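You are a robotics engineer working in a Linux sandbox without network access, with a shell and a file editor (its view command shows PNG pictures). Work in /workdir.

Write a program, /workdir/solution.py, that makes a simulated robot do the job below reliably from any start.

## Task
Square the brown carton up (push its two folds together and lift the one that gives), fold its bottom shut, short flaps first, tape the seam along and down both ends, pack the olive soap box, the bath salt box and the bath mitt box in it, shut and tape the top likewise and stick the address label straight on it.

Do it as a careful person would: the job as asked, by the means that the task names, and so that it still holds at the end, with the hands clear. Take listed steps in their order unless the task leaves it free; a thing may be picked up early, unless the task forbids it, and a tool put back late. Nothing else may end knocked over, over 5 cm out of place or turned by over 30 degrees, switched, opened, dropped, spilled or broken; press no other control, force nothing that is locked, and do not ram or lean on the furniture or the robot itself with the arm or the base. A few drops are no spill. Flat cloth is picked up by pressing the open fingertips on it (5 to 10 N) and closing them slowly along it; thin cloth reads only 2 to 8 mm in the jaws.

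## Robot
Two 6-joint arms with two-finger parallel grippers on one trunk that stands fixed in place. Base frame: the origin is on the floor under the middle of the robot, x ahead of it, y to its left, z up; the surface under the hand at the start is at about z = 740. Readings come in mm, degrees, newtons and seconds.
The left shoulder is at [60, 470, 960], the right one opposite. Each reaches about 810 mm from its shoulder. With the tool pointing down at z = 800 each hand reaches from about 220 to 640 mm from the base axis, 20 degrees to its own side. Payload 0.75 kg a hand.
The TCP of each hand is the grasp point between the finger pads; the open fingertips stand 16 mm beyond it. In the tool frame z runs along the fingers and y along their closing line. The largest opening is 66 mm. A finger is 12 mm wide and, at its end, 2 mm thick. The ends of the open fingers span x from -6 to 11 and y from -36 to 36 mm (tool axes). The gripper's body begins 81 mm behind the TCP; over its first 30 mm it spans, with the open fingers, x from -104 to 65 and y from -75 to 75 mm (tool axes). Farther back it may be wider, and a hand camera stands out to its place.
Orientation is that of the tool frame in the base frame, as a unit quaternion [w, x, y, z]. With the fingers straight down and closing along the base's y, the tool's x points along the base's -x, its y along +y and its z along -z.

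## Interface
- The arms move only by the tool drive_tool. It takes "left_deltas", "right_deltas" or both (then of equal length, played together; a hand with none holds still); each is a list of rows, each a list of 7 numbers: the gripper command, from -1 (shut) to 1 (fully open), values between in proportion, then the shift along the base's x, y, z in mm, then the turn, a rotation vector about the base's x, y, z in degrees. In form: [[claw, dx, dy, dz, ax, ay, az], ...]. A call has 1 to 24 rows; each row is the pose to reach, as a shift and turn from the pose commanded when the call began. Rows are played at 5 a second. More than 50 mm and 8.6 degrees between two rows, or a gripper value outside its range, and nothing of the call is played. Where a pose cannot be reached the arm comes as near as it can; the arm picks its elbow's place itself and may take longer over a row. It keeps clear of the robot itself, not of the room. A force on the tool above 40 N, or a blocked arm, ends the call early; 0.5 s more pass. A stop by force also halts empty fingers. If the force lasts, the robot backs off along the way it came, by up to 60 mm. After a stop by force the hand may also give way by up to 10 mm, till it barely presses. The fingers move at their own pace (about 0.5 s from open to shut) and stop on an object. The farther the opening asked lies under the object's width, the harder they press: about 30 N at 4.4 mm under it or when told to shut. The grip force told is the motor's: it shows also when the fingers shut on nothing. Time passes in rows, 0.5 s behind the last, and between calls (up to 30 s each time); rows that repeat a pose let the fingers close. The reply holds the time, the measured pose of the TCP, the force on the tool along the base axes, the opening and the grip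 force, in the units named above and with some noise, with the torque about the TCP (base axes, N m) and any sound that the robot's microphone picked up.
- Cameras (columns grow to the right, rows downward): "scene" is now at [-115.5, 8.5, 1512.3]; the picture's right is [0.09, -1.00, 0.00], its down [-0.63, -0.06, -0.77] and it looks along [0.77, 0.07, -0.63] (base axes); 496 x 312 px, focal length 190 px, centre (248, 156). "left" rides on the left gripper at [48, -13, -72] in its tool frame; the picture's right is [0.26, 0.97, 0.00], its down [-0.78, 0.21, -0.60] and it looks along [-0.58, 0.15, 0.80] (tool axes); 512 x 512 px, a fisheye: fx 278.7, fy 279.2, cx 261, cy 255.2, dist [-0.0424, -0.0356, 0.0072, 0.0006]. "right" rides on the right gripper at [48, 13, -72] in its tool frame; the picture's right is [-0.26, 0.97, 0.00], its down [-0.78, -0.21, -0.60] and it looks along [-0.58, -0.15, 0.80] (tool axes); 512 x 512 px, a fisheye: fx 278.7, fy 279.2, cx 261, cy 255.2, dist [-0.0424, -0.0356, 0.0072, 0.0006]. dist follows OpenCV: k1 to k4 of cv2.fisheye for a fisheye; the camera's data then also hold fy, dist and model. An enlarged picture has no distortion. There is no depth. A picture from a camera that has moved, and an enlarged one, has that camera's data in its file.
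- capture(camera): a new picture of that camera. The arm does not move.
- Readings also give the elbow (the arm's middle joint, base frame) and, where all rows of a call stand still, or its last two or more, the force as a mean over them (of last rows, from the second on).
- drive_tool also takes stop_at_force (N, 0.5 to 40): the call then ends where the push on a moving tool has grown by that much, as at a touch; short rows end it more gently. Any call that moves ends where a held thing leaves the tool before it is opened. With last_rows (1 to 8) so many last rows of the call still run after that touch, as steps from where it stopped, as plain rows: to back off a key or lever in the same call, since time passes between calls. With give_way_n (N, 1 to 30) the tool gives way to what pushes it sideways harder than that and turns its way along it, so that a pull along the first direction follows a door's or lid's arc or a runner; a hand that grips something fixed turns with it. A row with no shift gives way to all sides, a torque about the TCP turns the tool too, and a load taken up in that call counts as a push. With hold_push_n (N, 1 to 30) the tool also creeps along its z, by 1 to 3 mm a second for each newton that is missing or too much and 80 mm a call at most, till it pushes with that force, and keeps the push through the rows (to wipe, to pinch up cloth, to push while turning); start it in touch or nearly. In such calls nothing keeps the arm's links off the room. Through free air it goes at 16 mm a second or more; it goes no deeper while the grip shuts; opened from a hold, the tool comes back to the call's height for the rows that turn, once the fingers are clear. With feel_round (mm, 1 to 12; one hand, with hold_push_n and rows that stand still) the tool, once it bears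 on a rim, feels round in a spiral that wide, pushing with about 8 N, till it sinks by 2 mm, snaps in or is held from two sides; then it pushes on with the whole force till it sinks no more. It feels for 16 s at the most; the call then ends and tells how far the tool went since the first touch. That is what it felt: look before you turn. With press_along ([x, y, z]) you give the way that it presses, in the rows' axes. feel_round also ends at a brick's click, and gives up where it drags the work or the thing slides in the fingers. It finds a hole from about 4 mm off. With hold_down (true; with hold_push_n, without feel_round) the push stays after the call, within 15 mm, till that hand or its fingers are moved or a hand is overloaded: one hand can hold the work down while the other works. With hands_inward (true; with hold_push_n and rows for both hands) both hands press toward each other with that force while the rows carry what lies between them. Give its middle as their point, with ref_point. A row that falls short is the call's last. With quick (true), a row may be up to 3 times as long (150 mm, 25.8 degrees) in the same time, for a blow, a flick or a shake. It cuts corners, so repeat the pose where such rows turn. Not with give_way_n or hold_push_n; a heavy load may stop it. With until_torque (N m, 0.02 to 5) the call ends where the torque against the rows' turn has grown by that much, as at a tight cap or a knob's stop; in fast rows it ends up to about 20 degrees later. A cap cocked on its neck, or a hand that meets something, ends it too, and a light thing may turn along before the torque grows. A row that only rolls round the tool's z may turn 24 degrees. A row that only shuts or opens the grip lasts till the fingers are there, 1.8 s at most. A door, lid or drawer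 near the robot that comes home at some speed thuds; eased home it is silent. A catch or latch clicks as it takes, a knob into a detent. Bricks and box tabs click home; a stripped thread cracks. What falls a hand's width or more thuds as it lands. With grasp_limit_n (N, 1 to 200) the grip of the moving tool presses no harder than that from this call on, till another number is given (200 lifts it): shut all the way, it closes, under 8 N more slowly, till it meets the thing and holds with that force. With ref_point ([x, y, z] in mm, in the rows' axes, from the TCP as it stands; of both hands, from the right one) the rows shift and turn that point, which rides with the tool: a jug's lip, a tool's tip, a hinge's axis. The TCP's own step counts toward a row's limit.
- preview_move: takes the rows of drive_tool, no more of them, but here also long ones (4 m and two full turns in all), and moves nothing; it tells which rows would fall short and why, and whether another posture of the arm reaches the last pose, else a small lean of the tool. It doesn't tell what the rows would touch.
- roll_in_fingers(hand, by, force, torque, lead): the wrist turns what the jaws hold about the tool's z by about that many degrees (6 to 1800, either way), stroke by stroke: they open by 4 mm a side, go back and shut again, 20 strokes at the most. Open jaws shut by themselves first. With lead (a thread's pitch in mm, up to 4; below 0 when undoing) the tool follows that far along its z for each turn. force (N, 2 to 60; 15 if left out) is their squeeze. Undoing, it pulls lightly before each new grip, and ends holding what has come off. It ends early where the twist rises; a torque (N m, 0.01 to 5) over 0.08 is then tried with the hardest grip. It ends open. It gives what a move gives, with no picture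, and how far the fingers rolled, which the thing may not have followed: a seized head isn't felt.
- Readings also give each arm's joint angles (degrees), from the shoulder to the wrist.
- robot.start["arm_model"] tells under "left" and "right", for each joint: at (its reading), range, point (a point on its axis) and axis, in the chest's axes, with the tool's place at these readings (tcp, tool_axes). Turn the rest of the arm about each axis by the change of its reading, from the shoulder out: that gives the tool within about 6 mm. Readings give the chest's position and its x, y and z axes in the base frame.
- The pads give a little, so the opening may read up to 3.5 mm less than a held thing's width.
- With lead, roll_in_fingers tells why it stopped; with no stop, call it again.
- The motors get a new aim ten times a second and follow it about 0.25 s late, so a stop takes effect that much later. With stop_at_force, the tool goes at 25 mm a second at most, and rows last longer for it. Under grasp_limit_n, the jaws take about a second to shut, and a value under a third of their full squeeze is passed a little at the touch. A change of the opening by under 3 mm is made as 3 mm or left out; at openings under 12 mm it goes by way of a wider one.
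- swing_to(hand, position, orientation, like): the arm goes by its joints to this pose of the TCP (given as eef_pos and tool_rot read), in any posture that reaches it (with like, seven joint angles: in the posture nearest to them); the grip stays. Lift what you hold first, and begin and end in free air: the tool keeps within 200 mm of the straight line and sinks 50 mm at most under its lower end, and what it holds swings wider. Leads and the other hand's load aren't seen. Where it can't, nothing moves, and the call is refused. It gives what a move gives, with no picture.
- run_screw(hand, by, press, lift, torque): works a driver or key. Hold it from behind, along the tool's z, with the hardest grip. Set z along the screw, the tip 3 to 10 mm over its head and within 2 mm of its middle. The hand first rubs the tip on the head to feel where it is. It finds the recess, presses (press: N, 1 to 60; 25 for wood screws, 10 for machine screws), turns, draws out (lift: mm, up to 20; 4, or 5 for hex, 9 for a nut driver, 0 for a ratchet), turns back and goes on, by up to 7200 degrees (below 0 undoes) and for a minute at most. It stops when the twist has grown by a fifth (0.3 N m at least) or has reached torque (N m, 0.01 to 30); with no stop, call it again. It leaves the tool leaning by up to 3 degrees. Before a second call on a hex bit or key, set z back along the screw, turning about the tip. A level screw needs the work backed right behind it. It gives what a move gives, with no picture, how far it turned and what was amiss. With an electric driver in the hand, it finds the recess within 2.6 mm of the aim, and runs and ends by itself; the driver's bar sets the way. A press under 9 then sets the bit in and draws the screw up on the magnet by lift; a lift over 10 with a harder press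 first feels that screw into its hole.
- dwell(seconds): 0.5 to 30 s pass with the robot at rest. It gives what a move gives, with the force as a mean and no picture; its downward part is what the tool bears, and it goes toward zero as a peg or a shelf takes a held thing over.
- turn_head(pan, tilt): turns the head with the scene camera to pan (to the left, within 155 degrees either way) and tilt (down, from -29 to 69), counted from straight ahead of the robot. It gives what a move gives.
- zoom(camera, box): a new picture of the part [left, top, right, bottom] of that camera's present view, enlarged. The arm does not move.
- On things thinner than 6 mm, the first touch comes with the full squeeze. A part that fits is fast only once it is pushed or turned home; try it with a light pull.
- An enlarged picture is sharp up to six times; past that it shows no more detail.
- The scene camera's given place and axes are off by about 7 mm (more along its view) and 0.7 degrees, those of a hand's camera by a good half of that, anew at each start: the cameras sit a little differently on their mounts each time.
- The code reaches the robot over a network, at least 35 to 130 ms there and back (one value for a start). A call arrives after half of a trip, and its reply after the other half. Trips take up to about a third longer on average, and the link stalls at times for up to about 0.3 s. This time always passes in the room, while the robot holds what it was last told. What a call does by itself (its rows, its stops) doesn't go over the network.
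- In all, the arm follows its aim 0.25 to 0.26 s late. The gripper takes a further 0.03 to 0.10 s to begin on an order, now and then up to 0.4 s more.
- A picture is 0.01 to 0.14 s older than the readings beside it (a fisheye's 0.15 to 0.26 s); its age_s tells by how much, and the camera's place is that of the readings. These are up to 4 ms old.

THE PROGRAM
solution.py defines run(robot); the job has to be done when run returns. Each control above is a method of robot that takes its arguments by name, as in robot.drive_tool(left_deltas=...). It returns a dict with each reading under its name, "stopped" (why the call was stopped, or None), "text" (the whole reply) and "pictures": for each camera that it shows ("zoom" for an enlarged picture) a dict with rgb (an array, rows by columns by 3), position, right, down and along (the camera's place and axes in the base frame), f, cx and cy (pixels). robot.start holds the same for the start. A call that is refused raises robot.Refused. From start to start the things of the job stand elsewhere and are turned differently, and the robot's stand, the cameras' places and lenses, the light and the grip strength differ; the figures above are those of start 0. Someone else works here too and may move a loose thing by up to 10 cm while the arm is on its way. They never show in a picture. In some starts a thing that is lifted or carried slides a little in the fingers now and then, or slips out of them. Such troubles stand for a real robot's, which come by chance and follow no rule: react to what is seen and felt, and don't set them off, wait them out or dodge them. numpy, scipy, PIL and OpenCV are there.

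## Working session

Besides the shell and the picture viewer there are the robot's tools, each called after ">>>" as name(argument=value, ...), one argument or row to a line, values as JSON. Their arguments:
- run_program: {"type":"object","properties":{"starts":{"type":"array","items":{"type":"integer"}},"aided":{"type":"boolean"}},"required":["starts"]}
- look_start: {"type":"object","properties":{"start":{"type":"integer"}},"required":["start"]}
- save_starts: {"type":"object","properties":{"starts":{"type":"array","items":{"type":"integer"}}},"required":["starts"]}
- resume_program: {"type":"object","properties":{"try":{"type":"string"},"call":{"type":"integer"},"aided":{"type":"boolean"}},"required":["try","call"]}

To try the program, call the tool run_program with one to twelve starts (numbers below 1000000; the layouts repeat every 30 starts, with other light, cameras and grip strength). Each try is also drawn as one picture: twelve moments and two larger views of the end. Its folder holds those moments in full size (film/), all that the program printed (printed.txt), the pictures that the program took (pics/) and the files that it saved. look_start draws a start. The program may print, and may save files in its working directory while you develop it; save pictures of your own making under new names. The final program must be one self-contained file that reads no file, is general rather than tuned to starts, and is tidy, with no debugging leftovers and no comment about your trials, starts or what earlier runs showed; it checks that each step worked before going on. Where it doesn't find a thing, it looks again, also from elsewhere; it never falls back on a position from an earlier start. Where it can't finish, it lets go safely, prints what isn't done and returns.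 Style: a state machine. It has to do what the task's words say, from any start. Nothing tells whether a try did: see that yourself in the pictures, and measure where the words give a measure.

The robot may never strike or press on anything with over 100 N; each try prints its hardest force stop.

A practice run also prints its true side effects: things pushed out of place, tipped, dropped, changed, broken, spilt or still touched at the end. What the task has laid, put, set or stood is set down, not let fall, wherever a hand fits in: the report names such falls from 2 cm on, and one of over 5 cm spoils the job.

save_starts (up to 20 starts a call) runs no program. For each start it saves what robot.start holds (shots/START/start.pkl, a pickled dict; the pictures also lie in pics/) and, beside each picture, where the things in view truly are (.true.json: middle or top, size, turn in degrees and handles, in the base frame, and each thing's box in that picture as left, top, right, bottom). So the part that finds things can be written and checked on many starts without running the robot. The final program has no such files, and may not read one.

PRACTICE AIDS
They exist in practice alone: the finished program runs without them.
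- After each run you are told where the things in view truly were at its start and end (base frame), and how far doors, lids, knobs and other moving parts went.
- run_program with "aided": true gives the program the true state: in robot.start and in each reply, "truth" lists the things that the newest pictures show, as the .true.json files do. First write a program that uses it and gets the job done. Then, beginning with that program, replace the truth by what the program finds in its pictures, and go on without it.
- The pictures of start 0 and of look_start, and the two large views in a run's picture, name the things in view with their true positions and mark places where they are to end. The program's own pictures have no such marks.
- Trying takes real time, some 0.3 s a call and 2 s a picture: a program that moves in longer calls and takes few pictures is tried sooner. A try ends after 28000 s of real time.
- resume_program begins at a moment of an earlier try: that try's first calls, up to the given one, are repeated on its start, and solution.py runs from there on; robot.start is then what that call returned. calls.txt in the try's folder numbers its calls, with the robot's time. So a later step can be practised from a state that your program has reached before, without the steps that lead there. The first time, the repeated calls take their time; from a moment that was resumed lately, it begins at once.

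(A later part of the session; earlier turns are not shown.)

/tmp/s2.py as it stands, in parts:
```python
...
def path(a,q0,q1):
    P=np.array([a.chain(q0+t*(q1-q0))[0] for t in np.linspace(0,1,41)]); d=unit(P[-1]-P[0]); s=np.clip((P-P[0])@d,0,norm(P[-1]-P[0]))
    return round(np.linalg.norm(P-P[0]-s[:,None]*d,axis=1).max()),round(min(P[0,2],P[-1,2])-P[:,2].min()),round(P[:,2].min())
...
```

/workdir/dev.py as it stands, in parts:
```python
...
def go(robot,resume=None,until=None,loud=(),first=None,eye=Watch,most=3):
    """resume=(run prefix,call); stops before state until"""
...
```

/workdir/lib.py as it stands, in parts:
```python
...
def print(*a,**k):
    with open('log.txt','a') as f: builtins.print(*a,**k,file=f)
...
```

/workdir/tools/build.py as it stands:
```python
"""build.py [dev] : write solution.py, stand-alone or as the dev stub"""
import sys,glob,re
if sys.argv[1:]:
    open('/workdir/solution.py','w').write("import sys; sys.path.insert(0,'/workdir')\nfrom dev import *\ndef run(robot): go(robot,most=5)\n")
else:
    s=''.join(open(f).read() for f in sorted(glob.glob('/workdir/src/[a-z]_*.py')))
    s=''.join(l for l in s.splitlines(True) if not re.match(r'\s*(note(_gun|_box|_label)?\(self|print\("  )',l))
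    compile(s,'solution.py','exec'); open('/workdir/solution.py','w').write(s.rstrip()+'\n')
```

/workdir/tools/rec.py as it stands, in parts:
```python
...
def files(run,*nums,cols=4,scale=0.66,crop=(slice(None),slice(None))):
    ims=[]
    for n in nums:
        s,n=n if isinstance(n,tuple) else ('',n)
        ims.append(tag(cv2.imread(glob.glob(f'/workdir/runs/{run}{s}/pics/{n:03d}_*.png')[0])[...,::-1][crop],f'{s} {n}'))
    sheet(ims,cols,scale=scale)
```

```bash
cd /workdir && python3 - <<'E'
import sys; sys.path.insert(0,'tools')
from rec import *
files('097_start155199',207,210,220,223,228,232,237,250,263,cols=3,scale=0.9)
E
sed -n 660,910p src/c_job.py
```

```text
                break
        note(self, "shut")
        rig.wait(8)
        rig.relax(left, right)
        rig.move({arm: Aim(arm.aim.pos + 25 * EZ - 70 * arm.aim.rot[:, 2]) for arm in rig.arms}, step=14)
        self.stand_back(self.carton.with_flaps(dict.fromkeys(self.long_flaps, 50.0)), *self.long_flaps)
        if min(self.carton.flaps[flap] for flap in self.long_flaps) < LEAST_FOLD:
            raise Trouble("a long flap is not folded")
        return "take_gun"

    # ------------------------------------------------------------ taping

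    def take_gun(self):
        rig, right = self.rig, self.right
        self.tick(f"fold the {END_NAMES[self.end]} shut")
        self.review = "review_taping"
        self.gun = gun = self.eye.gun()
        if norm(gun.origin - self.lane.gun.origin) > 40:
            self.lane.gun = gun
        self.roller_trim = np.zeros(3)
        grasp = tip_at(gun.origin + gun.axes @ GUN_GRASP, gun.axes @ tool(0, GUN_TILT, 180), grip=jaws(50))
        self.arrive(right, replace(grasp, pos=grasp.pos - 55 * grasp.rot[:, 2]), 70)
        rig.settle(right, tolerance=1.5)
        seen = self.eye.gun()
        if norm(seen.origin - gun.origin) > 12:
            raise Trouble("the tape gun is not where it was")
        rig.go(right, grasp, step=10)
        rig.grip(right, SHUT)
        if not 16 < right.width < 26:
            raise Trouble("the tape gun's handle is not between the fingers")
        self.held = "gun", [right]
        gun.hand_pos, gun.hand_rot = gun.axes.T @ (right.pos - gun.origin), gun.axes.T @ right.rot
        rig.go(right, *(gun.tipped(angle) for angle in np.linspace(5, ON_NOSE, 9)), step=14, swivel=5)
        rig.go(right, gun.tipped(ON_NOSE, 25), self.gun_lifted(), step=20)
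        rig.go(right, self.gun_ready())
        self.follow_gun()
        if abs(self.gun.pivot) > MOST_PIVOT + max(self.attempt - 3, 0) or self.gun.hand_pos[2] - gun.hand_pos[2] > 13:
            raise Trouble("the tape gun has slipped in the jaws")
        return "hold_flaps"

    def follow_gun(self):
        """See how the gun sits in the jaws, and reckon with that from now on; returns how far off the roller was."""
        note_gun(self)
        before, self.gun = self.gun, self.eye.held_gun(self.gun, self.right)
        return norm(before.roller(self.right) - self.gun.roller(self.right))

    def clear_gun(self):
        """Lift the gun off the carton, wherever it is there, and bring it back before the first end."""
        rig, right = self.rig, self.right
        top, run, _ = self.seam
        along = (self.gun.roller(right) - top) @ run + SEAM / 2
        self.roller_trim = np.zeros(3)
        if along > SEAM - 20:
            rig.go(right, self.roller_at(SEAM + 60, 0, 30), self.roller_at(SEAM + 60, 60, 0), step=10)
        if along > -5:
            rig.go(right, self.roller_at(min(along, SEAM - 60), 60, -20), step=12)
        if along > -45:
            rig.go(right, self.gun_ready(), step=20)

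    def gun_lifted(self):
        aim = self.gun.tipped(ON_NOSE, 110)
        homeward = unit((self.right.shoulder - aim.pos) * (1, 1, 0))
        return choose(self.right, ([replace(aim, pos=aim.pos + inward * homeward)] for inward in (0, 15, 30, 45)), easy=64)[0]

    def hold_flaps(self):
        """The left hand presses both long flaps flat, with a finger on each."""
        rig, left = self.rig, self.left
        top, run, across = self.seam
        spot = top + 45 * run + 2 * across
        above, flat = choose(left, ([tip_at(spot + 75 * EZ, rot, grip=OPEN), tip_at(spot + 2 * EZ, rot, -12 * EZ)]
                                    for lean in (30, 24, 36) for roll in (0, 180)
                                    for rot in [rolled(tool_leaning(-run, lean, closing=across), roll)]))
        self.arrive(left, above, 50)
        rig.settle(left, tolerance=2)
        self.confirm_carton()
        rig.go(left, flat, step=9, pause=2)
        self.carton = self.eye.glimpse(self.carton.with_flaps(dict.fromkeys(self.long_flaps, 90.0)))
        return "tape_first_end"

    def roller_at(self, along, height, lean, onward=0.0, down=0.0):
        """Aim with the roller's axle along the seam from its first end and above it, pushing onward and down.

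        A turn of the gun in the jaws is made good as far as the arm's reach allows.
        """
        top, run, _ = self.seam
        roller = top + (along - SEAM / 2) * run + height * EZ + self.roller_trim
        aims = [self.gun.hanging(roller, run, lean, onward * run - down * EZ, share * self.gun.pivot) for share in (0, 0.15, 0.3, 0.45)]
        return max(aims, key=lambda aim: min(self.right.bend(aim), EASY_BEND))

    @property
    def prying(self):
        return max(self.right.width - HANDLE, 0)

    @property
    def roller_lag(self):
        return self.gun.roller(self.right.aim) - self.gun.roller(self.right)

    def gun_ready(self):
        ready = self.roller_at(-60, 25, 5)
        return replace(ready, pos=ready.pos - 30 * self.seam[2])

    def stick_on_first_wall(self):
        """Roll a short way up the wall, harder each time, till tape is heard to come off; returns that push."""
        rig, right, at = self.rig, self.right, self.roller_at
        wall, low, high = -ROLLER_RADIUS, -TAPE_END, -24
        for push in (6, 8, 10):
            rig.go(right, at(wall, low, 3), at(wall, low, 3, push), step=5, pause=2)
            rips = rig.heard["rip"]
            rig.go(right, at(wall, high, 3, push), step=3)
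            if rig.heard["rip"] > rips:
                return push
            rig.go(right, at(wall - 18, high, 3), at(wall - 18, low, 3), step=10)
        raise Trouble("the tape does not stick")

    def tape_first_end(self):
        """Press the tape on the end wall, roll it up the wall and lead it over the edge; anew, if it is heard to snap there."""
        rig, right, at = self.rig, self.right, self.roller_at
        wall, above = -ROLLER_RADIUS, ROLLER_RADIUS + 13
        self.roller_trim = -WALL_DRIFT * self.seam[2]
        rig.go(right, at(wall - 30, -TAPE_END, 3), step=12)
        rig.settle(right, tolerance=2)
        push = self.stick_on_first_wall()
        snaps = rig.heard["snap"]
        rig.go(right, at(wall, -3, 3, push), step=3)
        landing = 16 + 4 * min(self.attempt, 3)
        rig.go(right, at(wall, 7, 3, 2), at(wall + 2, above, 0), at(landing, above, -3), step=5, pause=1)
        self.follow_gun()
        if (self.roller_lag - self.roller_trim) @ self.seam[1] > 10:
            rig.go(right, at(landing - 10, above + 8, -3), step=5, pause=1)
        for _ in range(2):
            for _ in range(2):
                rig.go(right, at(landing, above, -3), step=5, pause=1)
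                miss = self.roller_lag - self.roller_trim
                print("  miss", miss)
                if norm(miss) < 4:
                    break
                self.roller_trim = np.clip(self.roller_trim + miss, -15, 15)
            rig.go(right, at(landing, ROLLER_RADIUS, -3), at(landing, ROLLER_RADIUS, -3, 1.5, TAPE_PRESS), step=4.5, pause=2)
            if self.follow_gun() < 10:
                break
        print("  landed", (self.roller_lag - self.roller_trim) @ self.seam[1], dict(rig.heard))
        sunk = self.roller_lag[2] - self.roller_trim[2]
        print("  sunk", sunk)
        if sunk > 12:
            rig.go(right, at(wall - 30, 0, 0), step=10)
            raise Trouble("the roller has not come onto the flaps")
        if rig.heard["snap"] > snaps:
            self.clear_gun()
            self.follow_gun()
            return "tape_first_end"
        self.roller_trim[2] = np.clip(-sunk, -8, 8)
        rig.go(right, at(85, ROLLER_RADIUS, -8, 1, TAPE_PRESS), step=4.5)
        note_gun(self)
        return "tape_seam"

    def tape_seam(self):
        """The left hand makes way and the roller runs on. Under both loads the upturned carton would sway on its flaps."""
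        rig, left, right, at = self.rig, self.left, self.right, self.roller_at
        top, run, across = self.seam
        rig.relax(left)
        rig.shift(left, 20 * EZ - 50 * left.aim.rot[:, 2], step=10)
        spot = top + 48 * across - 5 * run
        above, flat = choose(left, ([tip_at(spot + 25 * EZ, rot, grip=OPEN), tip_at(spot + 3 * EZ, rot, -12 * EZ)]
                                    for lean in (60, 55, 50) for sideways in (0, 10, 20)
                                    for rot in [rolled(tool_leaning(-across, lean, sideways), 90)]))
        rig.go(left, Aim(left.aim.pos + 60 * across + 20 * run), replace(above, pos=above.pos + 40 * across), above)
        rig.settle(left, tolerance=2)
        for along in np.arange(SEAM - 50, SEAM + 5, 6):
            rig.go(right, at(along, ROLLER_RADIUS, -8, 1, TAPE_PRESS), step=4, pause=1)
            if along - (self.roller_lag - self.roller_trim) @ run + PRY_RUN * self.prying > SEAM - 24:
                break
        note_gun(self)
        rig.go(left, replace(flat, load=NO_LOAD), step=6)
        rig.move({left: flat, right: at(SEAM - 18, ROLLER_RADIUS + 2, -8)}, pause=2)
        self.roller_trim = -WALL_DRIFT * across
        self.follow_gun()
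        self.carton = self.eye.glimpse(self.carton)
        return "tape_last_end"

    def tape_last_end(self):
        """Lead the tape over the edge, push harder till it is heard to stick, and roll it down the end wall."""
        rig, right, at = self.rig, self.right, self.roller_at
        wall = SEAM + ROLLER_RADIUS + 6
        leans = (74, 70, 67, 64, 61, 58)[2 * (self.end == TOP):]
        lean = max(leans, key=lambda lean: min(right.least_bend([at(wall + 10, 2, lean), at(wall, -14, lean, -7)]), 58))

        def pushing(height, push):
            """The hand rolls back by as much as the gun has given way in the jaws."""
            aim = at(wall, height, lean, -push)
            return replace(aim, rot=rolled(aim.rot, -np.interp(self.prying, *PRY_TURN)))

        rig.go(right, at(wall - 4, ROLLER_RADIUS + 2, -5), at(wall + 8, 10, 30), at(wall + 10, 2, lean), step=10, swivel=4)
        rig.go(right, at(wall + 10, -14, lean), step=4)
        rips, push = rig.heard["rip"], 2.0
        for height in range(-17, -34, -2):
            before = self.prying
            rig.go(right, pushing(height, push), step=4, swivel=2, pause=2)
            print("  push", push, right.width, right.lag)
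            push = min(push + (1.5 if self.prying < before + 0.5 else 0.3), 11)
            if rig.heard["rip"] > rips:
                break
        for height in np.linspace(height, -52, 4)[1:]:
            rig.go(right, pushing(height, max(push, 7 - self.prying / 3)), step=2.5, swivel=2)
            print("  down", push, right.width, right.lag)
        rig.go(right, Aim(), pause=1)
        note_gun(self)
        return "cut_tape"

    def cut_tape(self):
        rig, right, at = self.rig, self.right, self.roller_at
        wall = SEAM + ROLLER_RADIUS
        rig.go(right, at(wall + 28, -TAPE_END - 5, 54), at(wall + 45, -TAPE_END, 30), at(wall + 50, 60, 0), step=10)
        rig.go(right, at(SEAM - 60, 60, -20), self.gun_ready(), step=20)
        self.follow_gun()
        return "return_gun"

    def lay_gun_down(self):
        """Where it lay at first. With its nose on the table, the gun is turned back in the jaws."""
        rig, right = self.rig, self.right
        self.gun = gun = replace(self.gun, origin=self.lane.gun.origin, axes=self.lane.gun.axes)
        rig.go(right, self.gun_lifted(), step=20)
        rig.go(right, gun.tipped(ON_NOSE, 25), gun.tipped(ON_NOSE), step=10)
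        tipping = [gun.slipped(gun.pivot * (angle / ON_NOSE - 1)).tipped(angle) for angle in np.linspace(ON_NOSE, 0, 10)[1:]]
        rig.go(right, *tipping, step=12, swivel=5)
        rig.relax(right)
        rig.grip(right, jaws(50))
        self.held = None
        rig.shift(right, 55 * EZ, step=14)
        rig.shift(right, 60 * EZ - 25 * right.aim.rot[:, 2])

    def return_gun(self):
        self.review = "check_tape"
        self.rig.relax(self.left)
        self.rig.shift(self.left, 40 * EZ - 50 * self.left.aim.rot[:, 2], step=14)
        self.lay_gun_down()
        return "check_tape"

    def check_tape(self):
        """The seam and the near end are judged by sight; the far end, which is hidden, was judged by ear."""
        task = f"tape the {END_NAMES[self.end]}"
        self.stand_back(self.carton)
        if not self.eye.is_taped(*self.seam):
            if self.attempt < 4:
                return "review_taping"
            self.doubtful.append(task)
        self.tick(task)
        self.review = "review_turn" if self.end == BOTTOM else "take_label"
        return "turn_over" if self.end == BOTTOM else "take_label"

    # ------------------------------------------------------------ packing
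```

View /workdir/v/a.png

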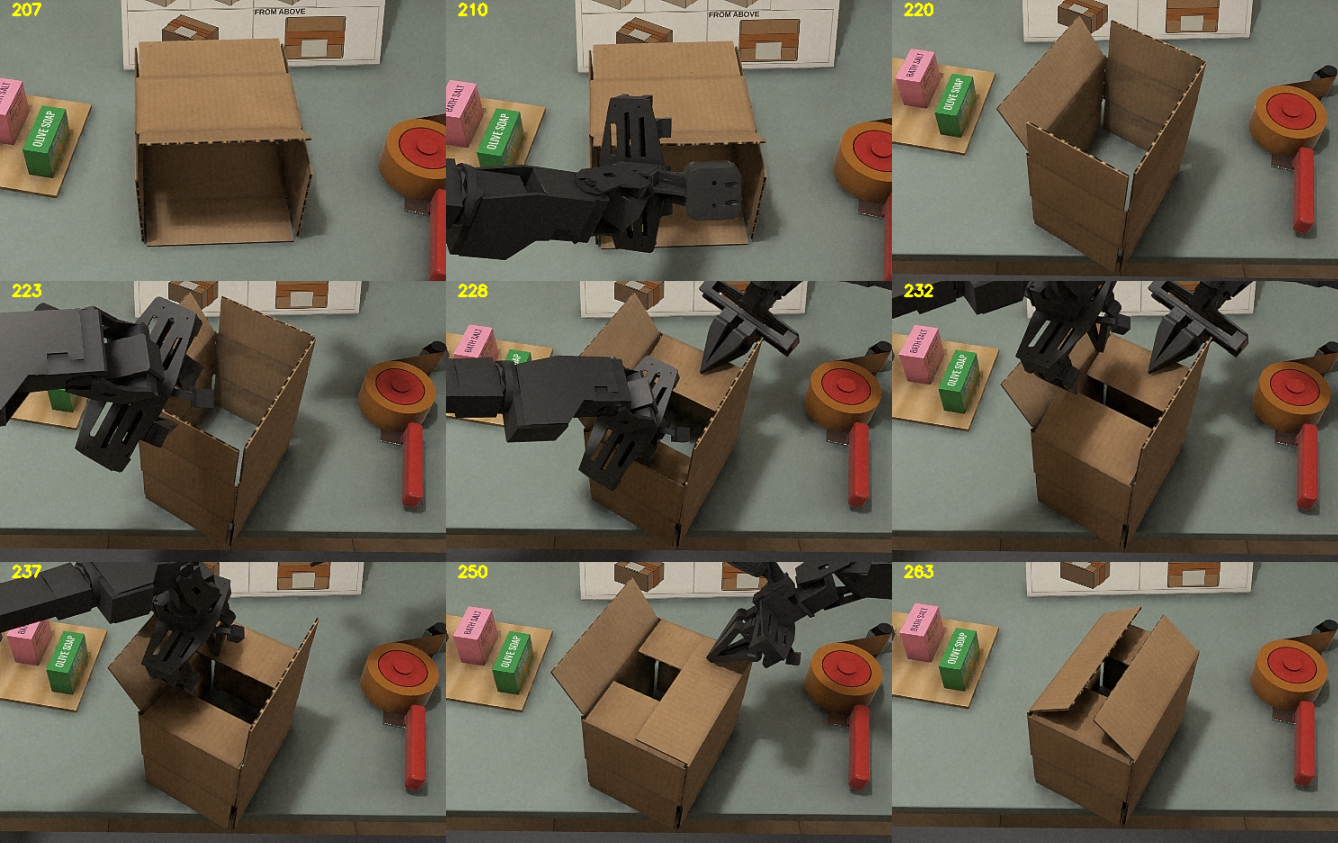

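```bash
cd /workdir && ls runs/097_start155199/pics | grep png | awk -F_ '$1>=263' | tr '\n' ' '; python3 - <<'E'
import sys,glob,os; sys.path.insert(0,'tools')
from rec import *
ns=sorted(int(os.path.basename(f)[:3]) for f in glob.glob('runs/097_start155199/pics/*.png'))
ns=[n for n in ns if n>=264][:12]
files('097_start155199',*ns,cols=4,scale=0.7)
E
```

```text
263_zoom.png 264_zoom.png 265_zoom.png 268_zoom.png 269_zoom.png 277_zoom.png 280_zoom.png 282_zoom.png 291_zoom.png 292_zoom.png 293_zoom.png 294_zoom.png 296_scene.png 297_zoom.png 298_zoom.png 300_scene.png 301_zoom.png 302_zoom.png 305_scene.png 306_zoom.png 307_zoom.png 308_zoom.png 309_zoom.png 311_scene.png 312_zoom.png 313_zoom.png 315_scene.png 316_zoom.png 317_zoom.png 320_scene.png 321_zoom.png 322_zoom.png 323_zoom.png 324_zoom.png 326_scene.png 327_zoom.png 328_zoom.png 330_scene.png 331_zoom.png 332_zoom.png 335_scene.png 336_zoom.png 337_zoom.png 338_zoom.png 339_zoom.png 341_scene.png 342_zoom.png 343_zoom.png 345_scene.png 346_zoom.png 347_zoom.png 
```

View /workdir/v/a.png

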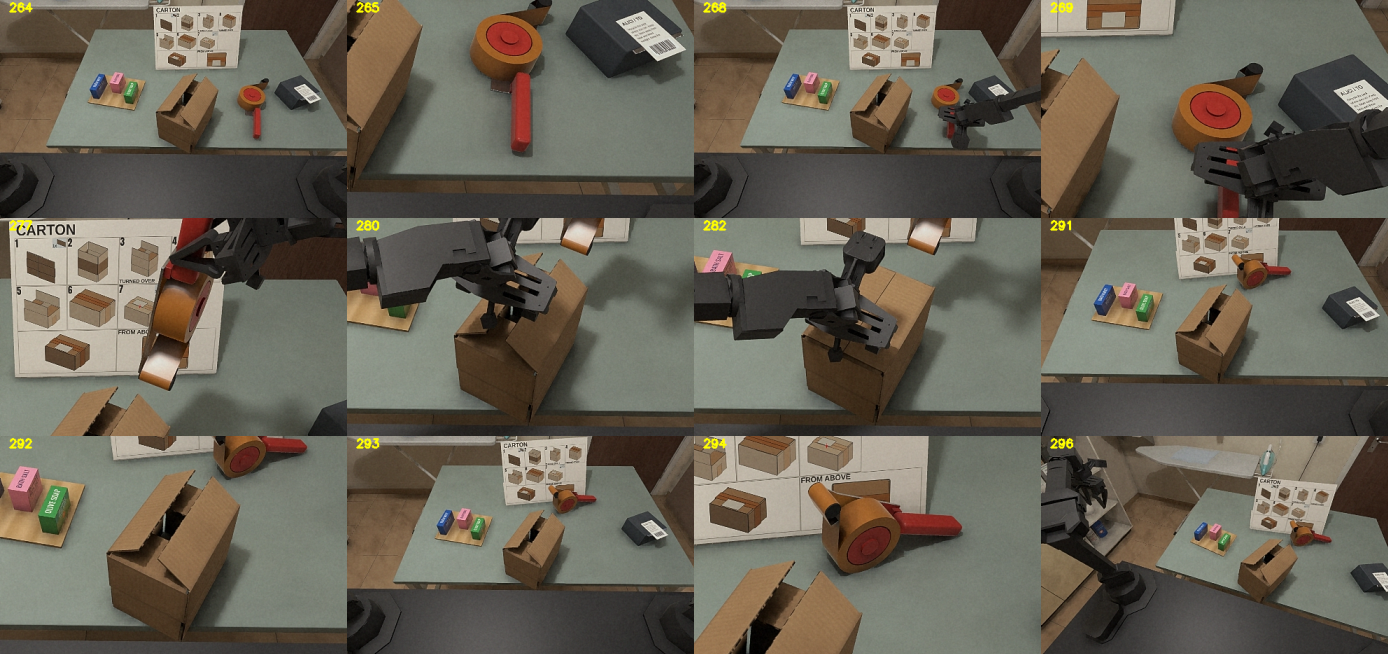

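```bash
cd /workdir && python3 tools/build.py dev && cat solution.py && python3 -c "
import random; print([random.randrange(1000000) for _ in range(9)])"; cat dev.py; cat tools/over.sh
```

```text
import sys; sys.path.insert(0,'/workdir')
from dev import *
def run(robot): go(robot,most=5)
[635477, 661026, 310376, 803960, 793783, 543244, 25066, 540574, 858058]
"""dev harness: builds the program from src/, logs, saves the job at each state, resumes"""
import sys,os,glob,pickle,types,builtins,traceback,re,json
import numpy as np
np.set_printoptions(precision=1,suppress=True,linewidth=200)
def source(): return ''.join(open(f).read() for f in sorted(glob.glob('/workdir/src/[a-z]_*.py')))
if not os.path.exists('/tmp/prog.py') or open('/tmp/prog.py').read()!=source(): open('/tmp/prog.py','w').write(source())
M=types.ModuleType('prog'); sys.modules['prog']=M
exec(compile(source(),'/tmp/prog.py','exec'),M.__dict__)
from prog import *
def log(*a,**k):
    with open('log.txt','a') as f: builtins.print(*a,file=f,**k)
M.print=lambda *a:log(*(('!!',) if len(a)==1 and not a[0].startswith(' ') else ()),*a)
def ii(v): return '('+','.join(str(int(round(x))) for x in v)+')'
class Tap:
    live=None
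    def __init__(s,robot): Tap.live=robot; s.n=0; s.truth={}; s.loud=False; s.rig=None; s.note(robot.start)
    @property
    def start(s): return Tap.live.start
    @property
    def Refused(s): return Tap.live.Refused
    def note(s,r):
        for t in r.get('truth') or []: s.truth[t['name']]=dict(t,call=s.n)
    def __getattr__(s,name):
        if name.startswith('__'): raise AttributeError(name)
        def f(**k):
            r=getattr(Tap.live,name)(**k); s.n+=1; s.note(r); s.last={k:v for k,v in r.items() if k.endswith("force")}
            x=' | '.join(l[:200] for l in r['text'].split('\n') if l and not l.startswith(('stops so far','time_s','left_','right_','chest','head pan','left joints allow','right joints allow')))
            if name in('drive_tool','swing_to','dwell') and (s.loud or x):
                o=f'[{s.n}] {name[:5]}'
                for a in s.rig.arms:
                    if a.side+'_deltas' in k or k.get('hand')==a.side:
                        p=np.array(r[a.side+'_eef_pos']); o+=f" {a.side[0].upper()} p{ii(p)} e{np.round(p-a.aim.pos,1)} F{ii(r[a.side+'_force'])} w{r[a.side+'_width']:.1f}"
                log(o,x)
            return r
        return f
NAMES={FRONT:'front',RIGHT_WALL:'right',BACK:'back',LEFT_WALL:'left'}
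def true_carton(tap,prior):
    T={k[13:]:t for k,t in tap.truth.items() if k.startswith('brown carton') and t['call']==tap.n}
    c=replace(prior,flaps=dict(prior.flaps))
    for w in ('left wall','right wall'):
        if w in T: c.shear=T[w]['now']
    if 'back wall' in T: c.shear=180-T['back wall']['now']
    obs=[]
    for w,n in NAMES.items():
        k=n+' wall' if w else ''
        if k in T: obs.append((w,None,np.array(T[k]['centre'],float)))
        for e,m in ((BOTTOM,'bottom'),(TOP,'top')):
            t=T.get(f'{n} {m} flap')
            if t: c.flaps[w,e]=t['now']; obs.append((w,e,np.array(t['centre'],float)))
    def mk(x): return replace(c,origin=prior.origin+x[:3],axes=turn_by(x[3:])@prior.axes)
    def res(x):
        d=mk(x); o=[x*1e-3]
        for w,e,p in obs:
            if e is None: m,a,n=d.wall_frame(w); o.append(m+n*CARD/2-p)
            else: h,a,out,n=d.flap_frame((w,e)); o.append(h+out*FLAP/2+n*CARD/2-p)
        return np.concatenate(o)
    r=least_squares(res,np.zeros(6),loss='soft_l1',f_scale=1.5); d=mk(r.x); d.err=np.abs(r.fun).max(); d.seen=len(obs); return d
def show(c): return f"mid{ii(c.middle)} u{bearing(c.axes[:,0]):.0f} uz={np.degrees(np.arcsin(c.axes[2,0])):.0f} vz={np.degrees(np.arcsin(np.clip(c.axes[2,1],-1,1))):.0f} th={c.shear:.0f} B{ii([c.flaps[w,BOTTOM] for w in range(4)])} T{ii([c.flaps[w,TOP] for w in range(4)])}"
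REC=[]
def keep(**k):
    with open('rec.pkl','ab') as f: pickle.dump(k,f)
def cur(tap,name):
    t=tap.truth.get(name); return t if t and t['call']==tap.n else None
class Watch(Eye):
    """the real eye, compared with the truth where there is one"""
    def zoom(s,point,half):
        c,rgb=Eye.zoom(s,point,half); s.lastpic=dict(call=s.robot.n,camera=c,rgb=rgb,error=s.error,col=s.table_colour,front=s.front,truth=[t for t in s.robot.truth.values() if t['call']==s.robot.n]); return c,rgb
    def keep(s,kind,**k): keep(kind=kind,**s.lastpic,**k)
    def __getstate__(s): return {k:v for k,v in s.__dict__.items() if k!='lastpic'}
    def calibrate(s):
        r=Eye.calibrate(s); log('  calib',r,s.error,*[a.offset for a in s.rig.arms],[round(a.true_state(rd,a.offset)[0][2]+16*a.true_state(rd,a.offset)[1][2,2]-z,1) for a,rd,z in s.touches]); return r
    def versus(s,c,tag):
        t=true_carton(s.robot,c); f=cur(s.robot,'brown carton'); o=''
        if t.seen>2: o=f" ERR{ii(c.middle-t.middle)} yaw{wrap(bearing(c.axes[:,0])-bearing(t.axes[:,0])):.0f} th{c.shear-t.shear:.0f} {({k:round(c.flaps[k]-t.flaps[k]) for k in c.flaps if abs(c.flaps[k]-t.flaps[k])>6}) or ''}"
        elif f: o=f" err{ii(c.point(0,0,-CARD/2)-f['centre'])} yaw{wrap(bearing(c.axes[:,0])-f['yaw'],180):.0f} tilt{f['tilt']}"
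        log(f'  {tag}[{s.robot.n}]',show(c),o); return t
    def likeliest(s,guesses,*flaps):
        try: c=Eye.likeliest(s,guesses,*flaps)
        except Trouble: s.keep('carton',prior=guesses[0],flaps=flaps,found=None); raise
        s.versus(c,'wide'); s.keep('wide',found=c,guesses=guesses); return c
    def carton(s,prior,*flaps):
        try: c=Eye.carton(s,prior,*flaps)
        except Trouble: s.keep('carton',prior=prior,flaps=flaps,found=None); raise
        s.versus(c,'look'); s.keep('carton',prior=prior,flaps=flaps,found=c); return c
    def glimpse(s,prior,*flaps):
        c=Eye.glimpse(s,prior,*flaps); s.versus(c,'glim' if c is not prior else 'BLIND'); s.keep('glimpse',prior=prior,flaps=flaps,found=c); return c
    def nearest(s,prior,*flaps):
        r=Eye.nearest(s,prior,*flaps)
        if sys._getframe(1).f_code.co_name=='confirm_carton': s.versus(r[0],'conf'); s.keep('confirm',prior=prior,found=r[0])
        return r
    def is_taped(s,*a): r=Eye.is_taped(s,*a); s.keep('tape',args=a,found=r); return r
    def off(s,name,pos,yaw,found):
        t=cur(s.robot,name); s.keep(name,found=found)
        log(f'  {name[-8:]}[{s.robot.n}]',ii(pos[:2]),round(yaw),t and f"err{ii((pos-t['centre'])[:2])} {wrap(yaw-t['yaw'],180):.0f}"); return found
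    def gun(s): g=Eye.gun(s); return s.off('red tape gun',g.origin,bearing(g.axes[:,0]),g)
    def box(s,k): b=Eye.box(s,k); return s.off(k.name,b.top,b.yaw,b)
    def label(s,**k): l=Eye.label(s,**k); return s.off('address label',l.middle,bearing(l.along)-90,l)
    def stuck_label(s,p): l=Eye.stuck_label(s,p); return s.off('address label',l.middle,bearing(l.along)-90,l)
    def lane(s,p): l=Eye.lane(s,p); log('  lane',l.front,l.back,l.pin); return l
def note(job,tag):
    e=job.eye; e.zoom(job.carton.middle,300); t=true_carton(e.robot,job.carton); e.keep('note',tag=tag,state=job.state,prior=job.carton,true=t)
    if t.seen>2: log(f'  {tag}[{e.robot.n}]',show(t))
def note_gun(job):
    g,a,e=job.gun,job.right,job.eye; G=a.rot@g.hand_rot.T; o=a.pos-G@g.hand_pos
    e.zoom(o+G@vec(60,-20,0),250); t=cur(e.robot,'red tape gun'); e.keep('held gun',state=job.state,origin=o,axes=G,gun=replace(g),pos=a.pos,rot=a.rot,carton=job.carton)
    top,run,across=job.seam; d=o+G@ROLLER-top+103.5*run
    log(f"  roller[{e.robot.n}] u,w,z",ii([d@run,d@across,d[2]]),f'lean {np.degrees(np.arcsin(-G[:,0]@run)):.0f} rips {[*job.rig.heard.values()]}',t and f"true-believed in gun axes{ii(G.T@(vec(*t['centre'])-o))} tilt {t.get('tilt')} w{a.width:.1f}")
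def note_box(job,box):
    e=job.eye; e.zoom(job.carton.middle+40*EZ,200); t=cur(e.robot,box.name); top,run,across=job.seam; e.keep('packed',box=box,carton=job.carton)
    if t: d=vec(*t['centre'])-job.carton.middle; log(f'  box[{e.robot.n}] slot,w',ii([-d@run,d@across]),t['foot_top_z'],'yaw',round(wrap(t['yaw']-bearing(across),180)),'tilt',t['tilt'])
def note_label(job):
    a,e=job.right,job.eye; e.zoom(a.tip+30*a.rot[:,2] if a.pos[1]>-600 or a.pos[2]<1000 else job.carton.middle+50*EZ,180); t=cur(e.robot,'address label'); e.keep('held label',state=job.state,pos=a.pos,rot=a.rot,carton=job.carton)
    p=job.label_place()
    if t: log(f'  label[{e.robot.n}]',ii(t['centre']),'yaw',t['yaw'],'tilt',t['tilt'],t['foot_top_z'],'tip',ii(a.tip),'w',a.width,'place',ii(p.middle),round(bearing(p.along)-90))
M.note,M.note_gun,M.note_box,M.note_label=note,note_gun,note_box,note_label
EDGE={0:242,1:320,2:262,3:248,4:244,5:220,6:230,7:250,8:320,9:236,10:256,11:238,12:228,13:250,14:210,15:220,16:250,17:294,18:252,19:260,20:264,21:240,22:220,23:254,24:292,25:302,26:308,27:294,28:246,29:224}
def things(n): return {t['name']:t for t in json.load(open(f'/workdir/shots/{n}/all.json'))}
def layout(gun): return min(range(30),key=lambda n:norm(vec(*things(n)['red tape gun']['centre'])-gun))
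def go(robot,resume=None,until=None,loud=(),first=None,eye=Watch,most=3):
    """resume=(run prefix,call); stops before state until"""
    if resume:
        Tap.live=robot; job=pickle.load(open(f'/workdir/runs/{resume[0]}/state{resume[1]}.pkl','rb')); tap=job.rig.robot
        if first: job.state=first
    else:
        saves={}; tap=Tap(robot); job=Job(tap); job.eye=eye(job.rig); tap.rig=job.rig
    while True:
        pickle.dump(job,open(f'state{tap.n}.pkl','wb')); log(f'== {job.state} @{tap.n}')
        if job.state is None or job.state==until or (job.state=='recover' and sum(n for k,n in job.tries.items() if k[0]=='recover')>=most): break
        tap.loud=job.state in loud or loud=='all'
        try: job.step()
        except Exception as e:
            log('!!',repr(e),[f'{f.name}:{f.lineno}' for f in traceback.extract_tb(e.__traceback__)][2:]); break
    if job.state is None and job.end==TOP:
        try: far_wall(job)
        except Exception as e: log('  far wall',repr(e))
    return job
def far_wall(job):
    top,run,across=job.seam; a=job.right
    aim,=choose(a,([Aim(top-(SEAM/2+d)*run+h*EZ-s*across,tool(bearing(run)+az,tilt),OPEN)] for d,h,s in((70,50,0),(50,50,30),(40,60,50)) for az in(0,-30,-50) for tilt in(0,10,20)),easy=50)
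    job.hover(a,aim,60); job.rig.go(a,aim,pause=2); p=job.rig.robot.capture(camera='right')['pictures']['right']; keep(kind='far',call=job.rig.robot.n,rgb=p['rgb']); job.rig.shift(a,50*EZ); job.park(a)
def why(arm,aims,near=None,beside=None):
    lo,hi=M.JOINT_LOW,M.JOINT_HIGH; M.JOINT_LOW,M.JOINT_HIGH=lo-999,hi+999; last=arm.aim
    for a in aims:
        last=a.after(last); q=arm.solve(last.pos,last.rot,near); near=q if q is not None else near
        log('  ',arm.side[0],ii(last.pos),None if q is None else ii(q),f'gap {trunk_gap(last):.0f}',q is not None and f'{trunk_gap(arm.as_read(q)):.0f}',q is not None and beside and [(round(hand_gap(last,o)),round(hand_gap(arm.as_read(q),beside[0].as_read(beside[0].solve(o.pos,o.rot))))) for o in beside[1]])
    M.JOINT_LOW,M.JOINT_HIGH=lo,hi
M.why=why
def load(robot,run,call):
    Tap.live=robot; return pickle.load(open(f'/workdir/runs/{run}/state{call}.pkl','rb'))
def gun_truth(job,tag):
    g,a,e=job.gun,job.right,job.eye; o,G=g.pose(a.pos,a.rot); e.zoom(o+G@vec(60,-20,0),250); t=cur(e.robot,'red tape gun')
    e.keep('held gun',state=tag,origin=o,axes=G,gun=replace(g),pos=a.pos,rot=a.rot,carton=job.carton,width=a.width)
    log(f"  {tag}[{e.robot.n}] t-b{ii(G.T@(vec(*t['centre'])-o))} tilt {t['tilt']} vs {np.degrees(np.arccos(G[2,2])):.0f} foot {t['foot_top_z'][0]} w{a.width:.1f} F{e.robot.last.get('right_finger_force')}")
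#!/bin/bash
# over.sh RUN : troubles and repeated states of each start
cd /workdir; for d in runs/$1_start*; do echo "--- $d"; awk '/^== /{st=$2 $3} /^!!/{print st, $0}' $d/log.txt | cut -c1-${W:-190}
grep -E "^== " $d/log.txt | awk '{print $2}' | sort | uniq -c | awk '{n=1} $2~/^(fold_|hand_over|take_gun|hold_|tape_|cut_|return_|check_tape|raise_flap$|make_room|slide_flat)/{n=2} $2~/_box/{n=3} $2=="place_carton"{n=6} $2~/^(spread|raise_flap_f)/{n=0} $1>n && $2!~/^(tape_|cut_|return_|hold_)/{printf "%s×%s ", $2,$1}'; grep -E "askew|far wall" $d/log.txt | cut -c1-60 | tr '\n' ' '; echo; done
```

```bash
cd /workdir && cat > solution.py <<'E'
import sys; sys.path.insert(0,'/workdir')
from dev import *
def run(robot): go(robot,most=5,loud=('tape_first_end','hold_flaps','take_gun'))
E
```

```text
(no output)
```

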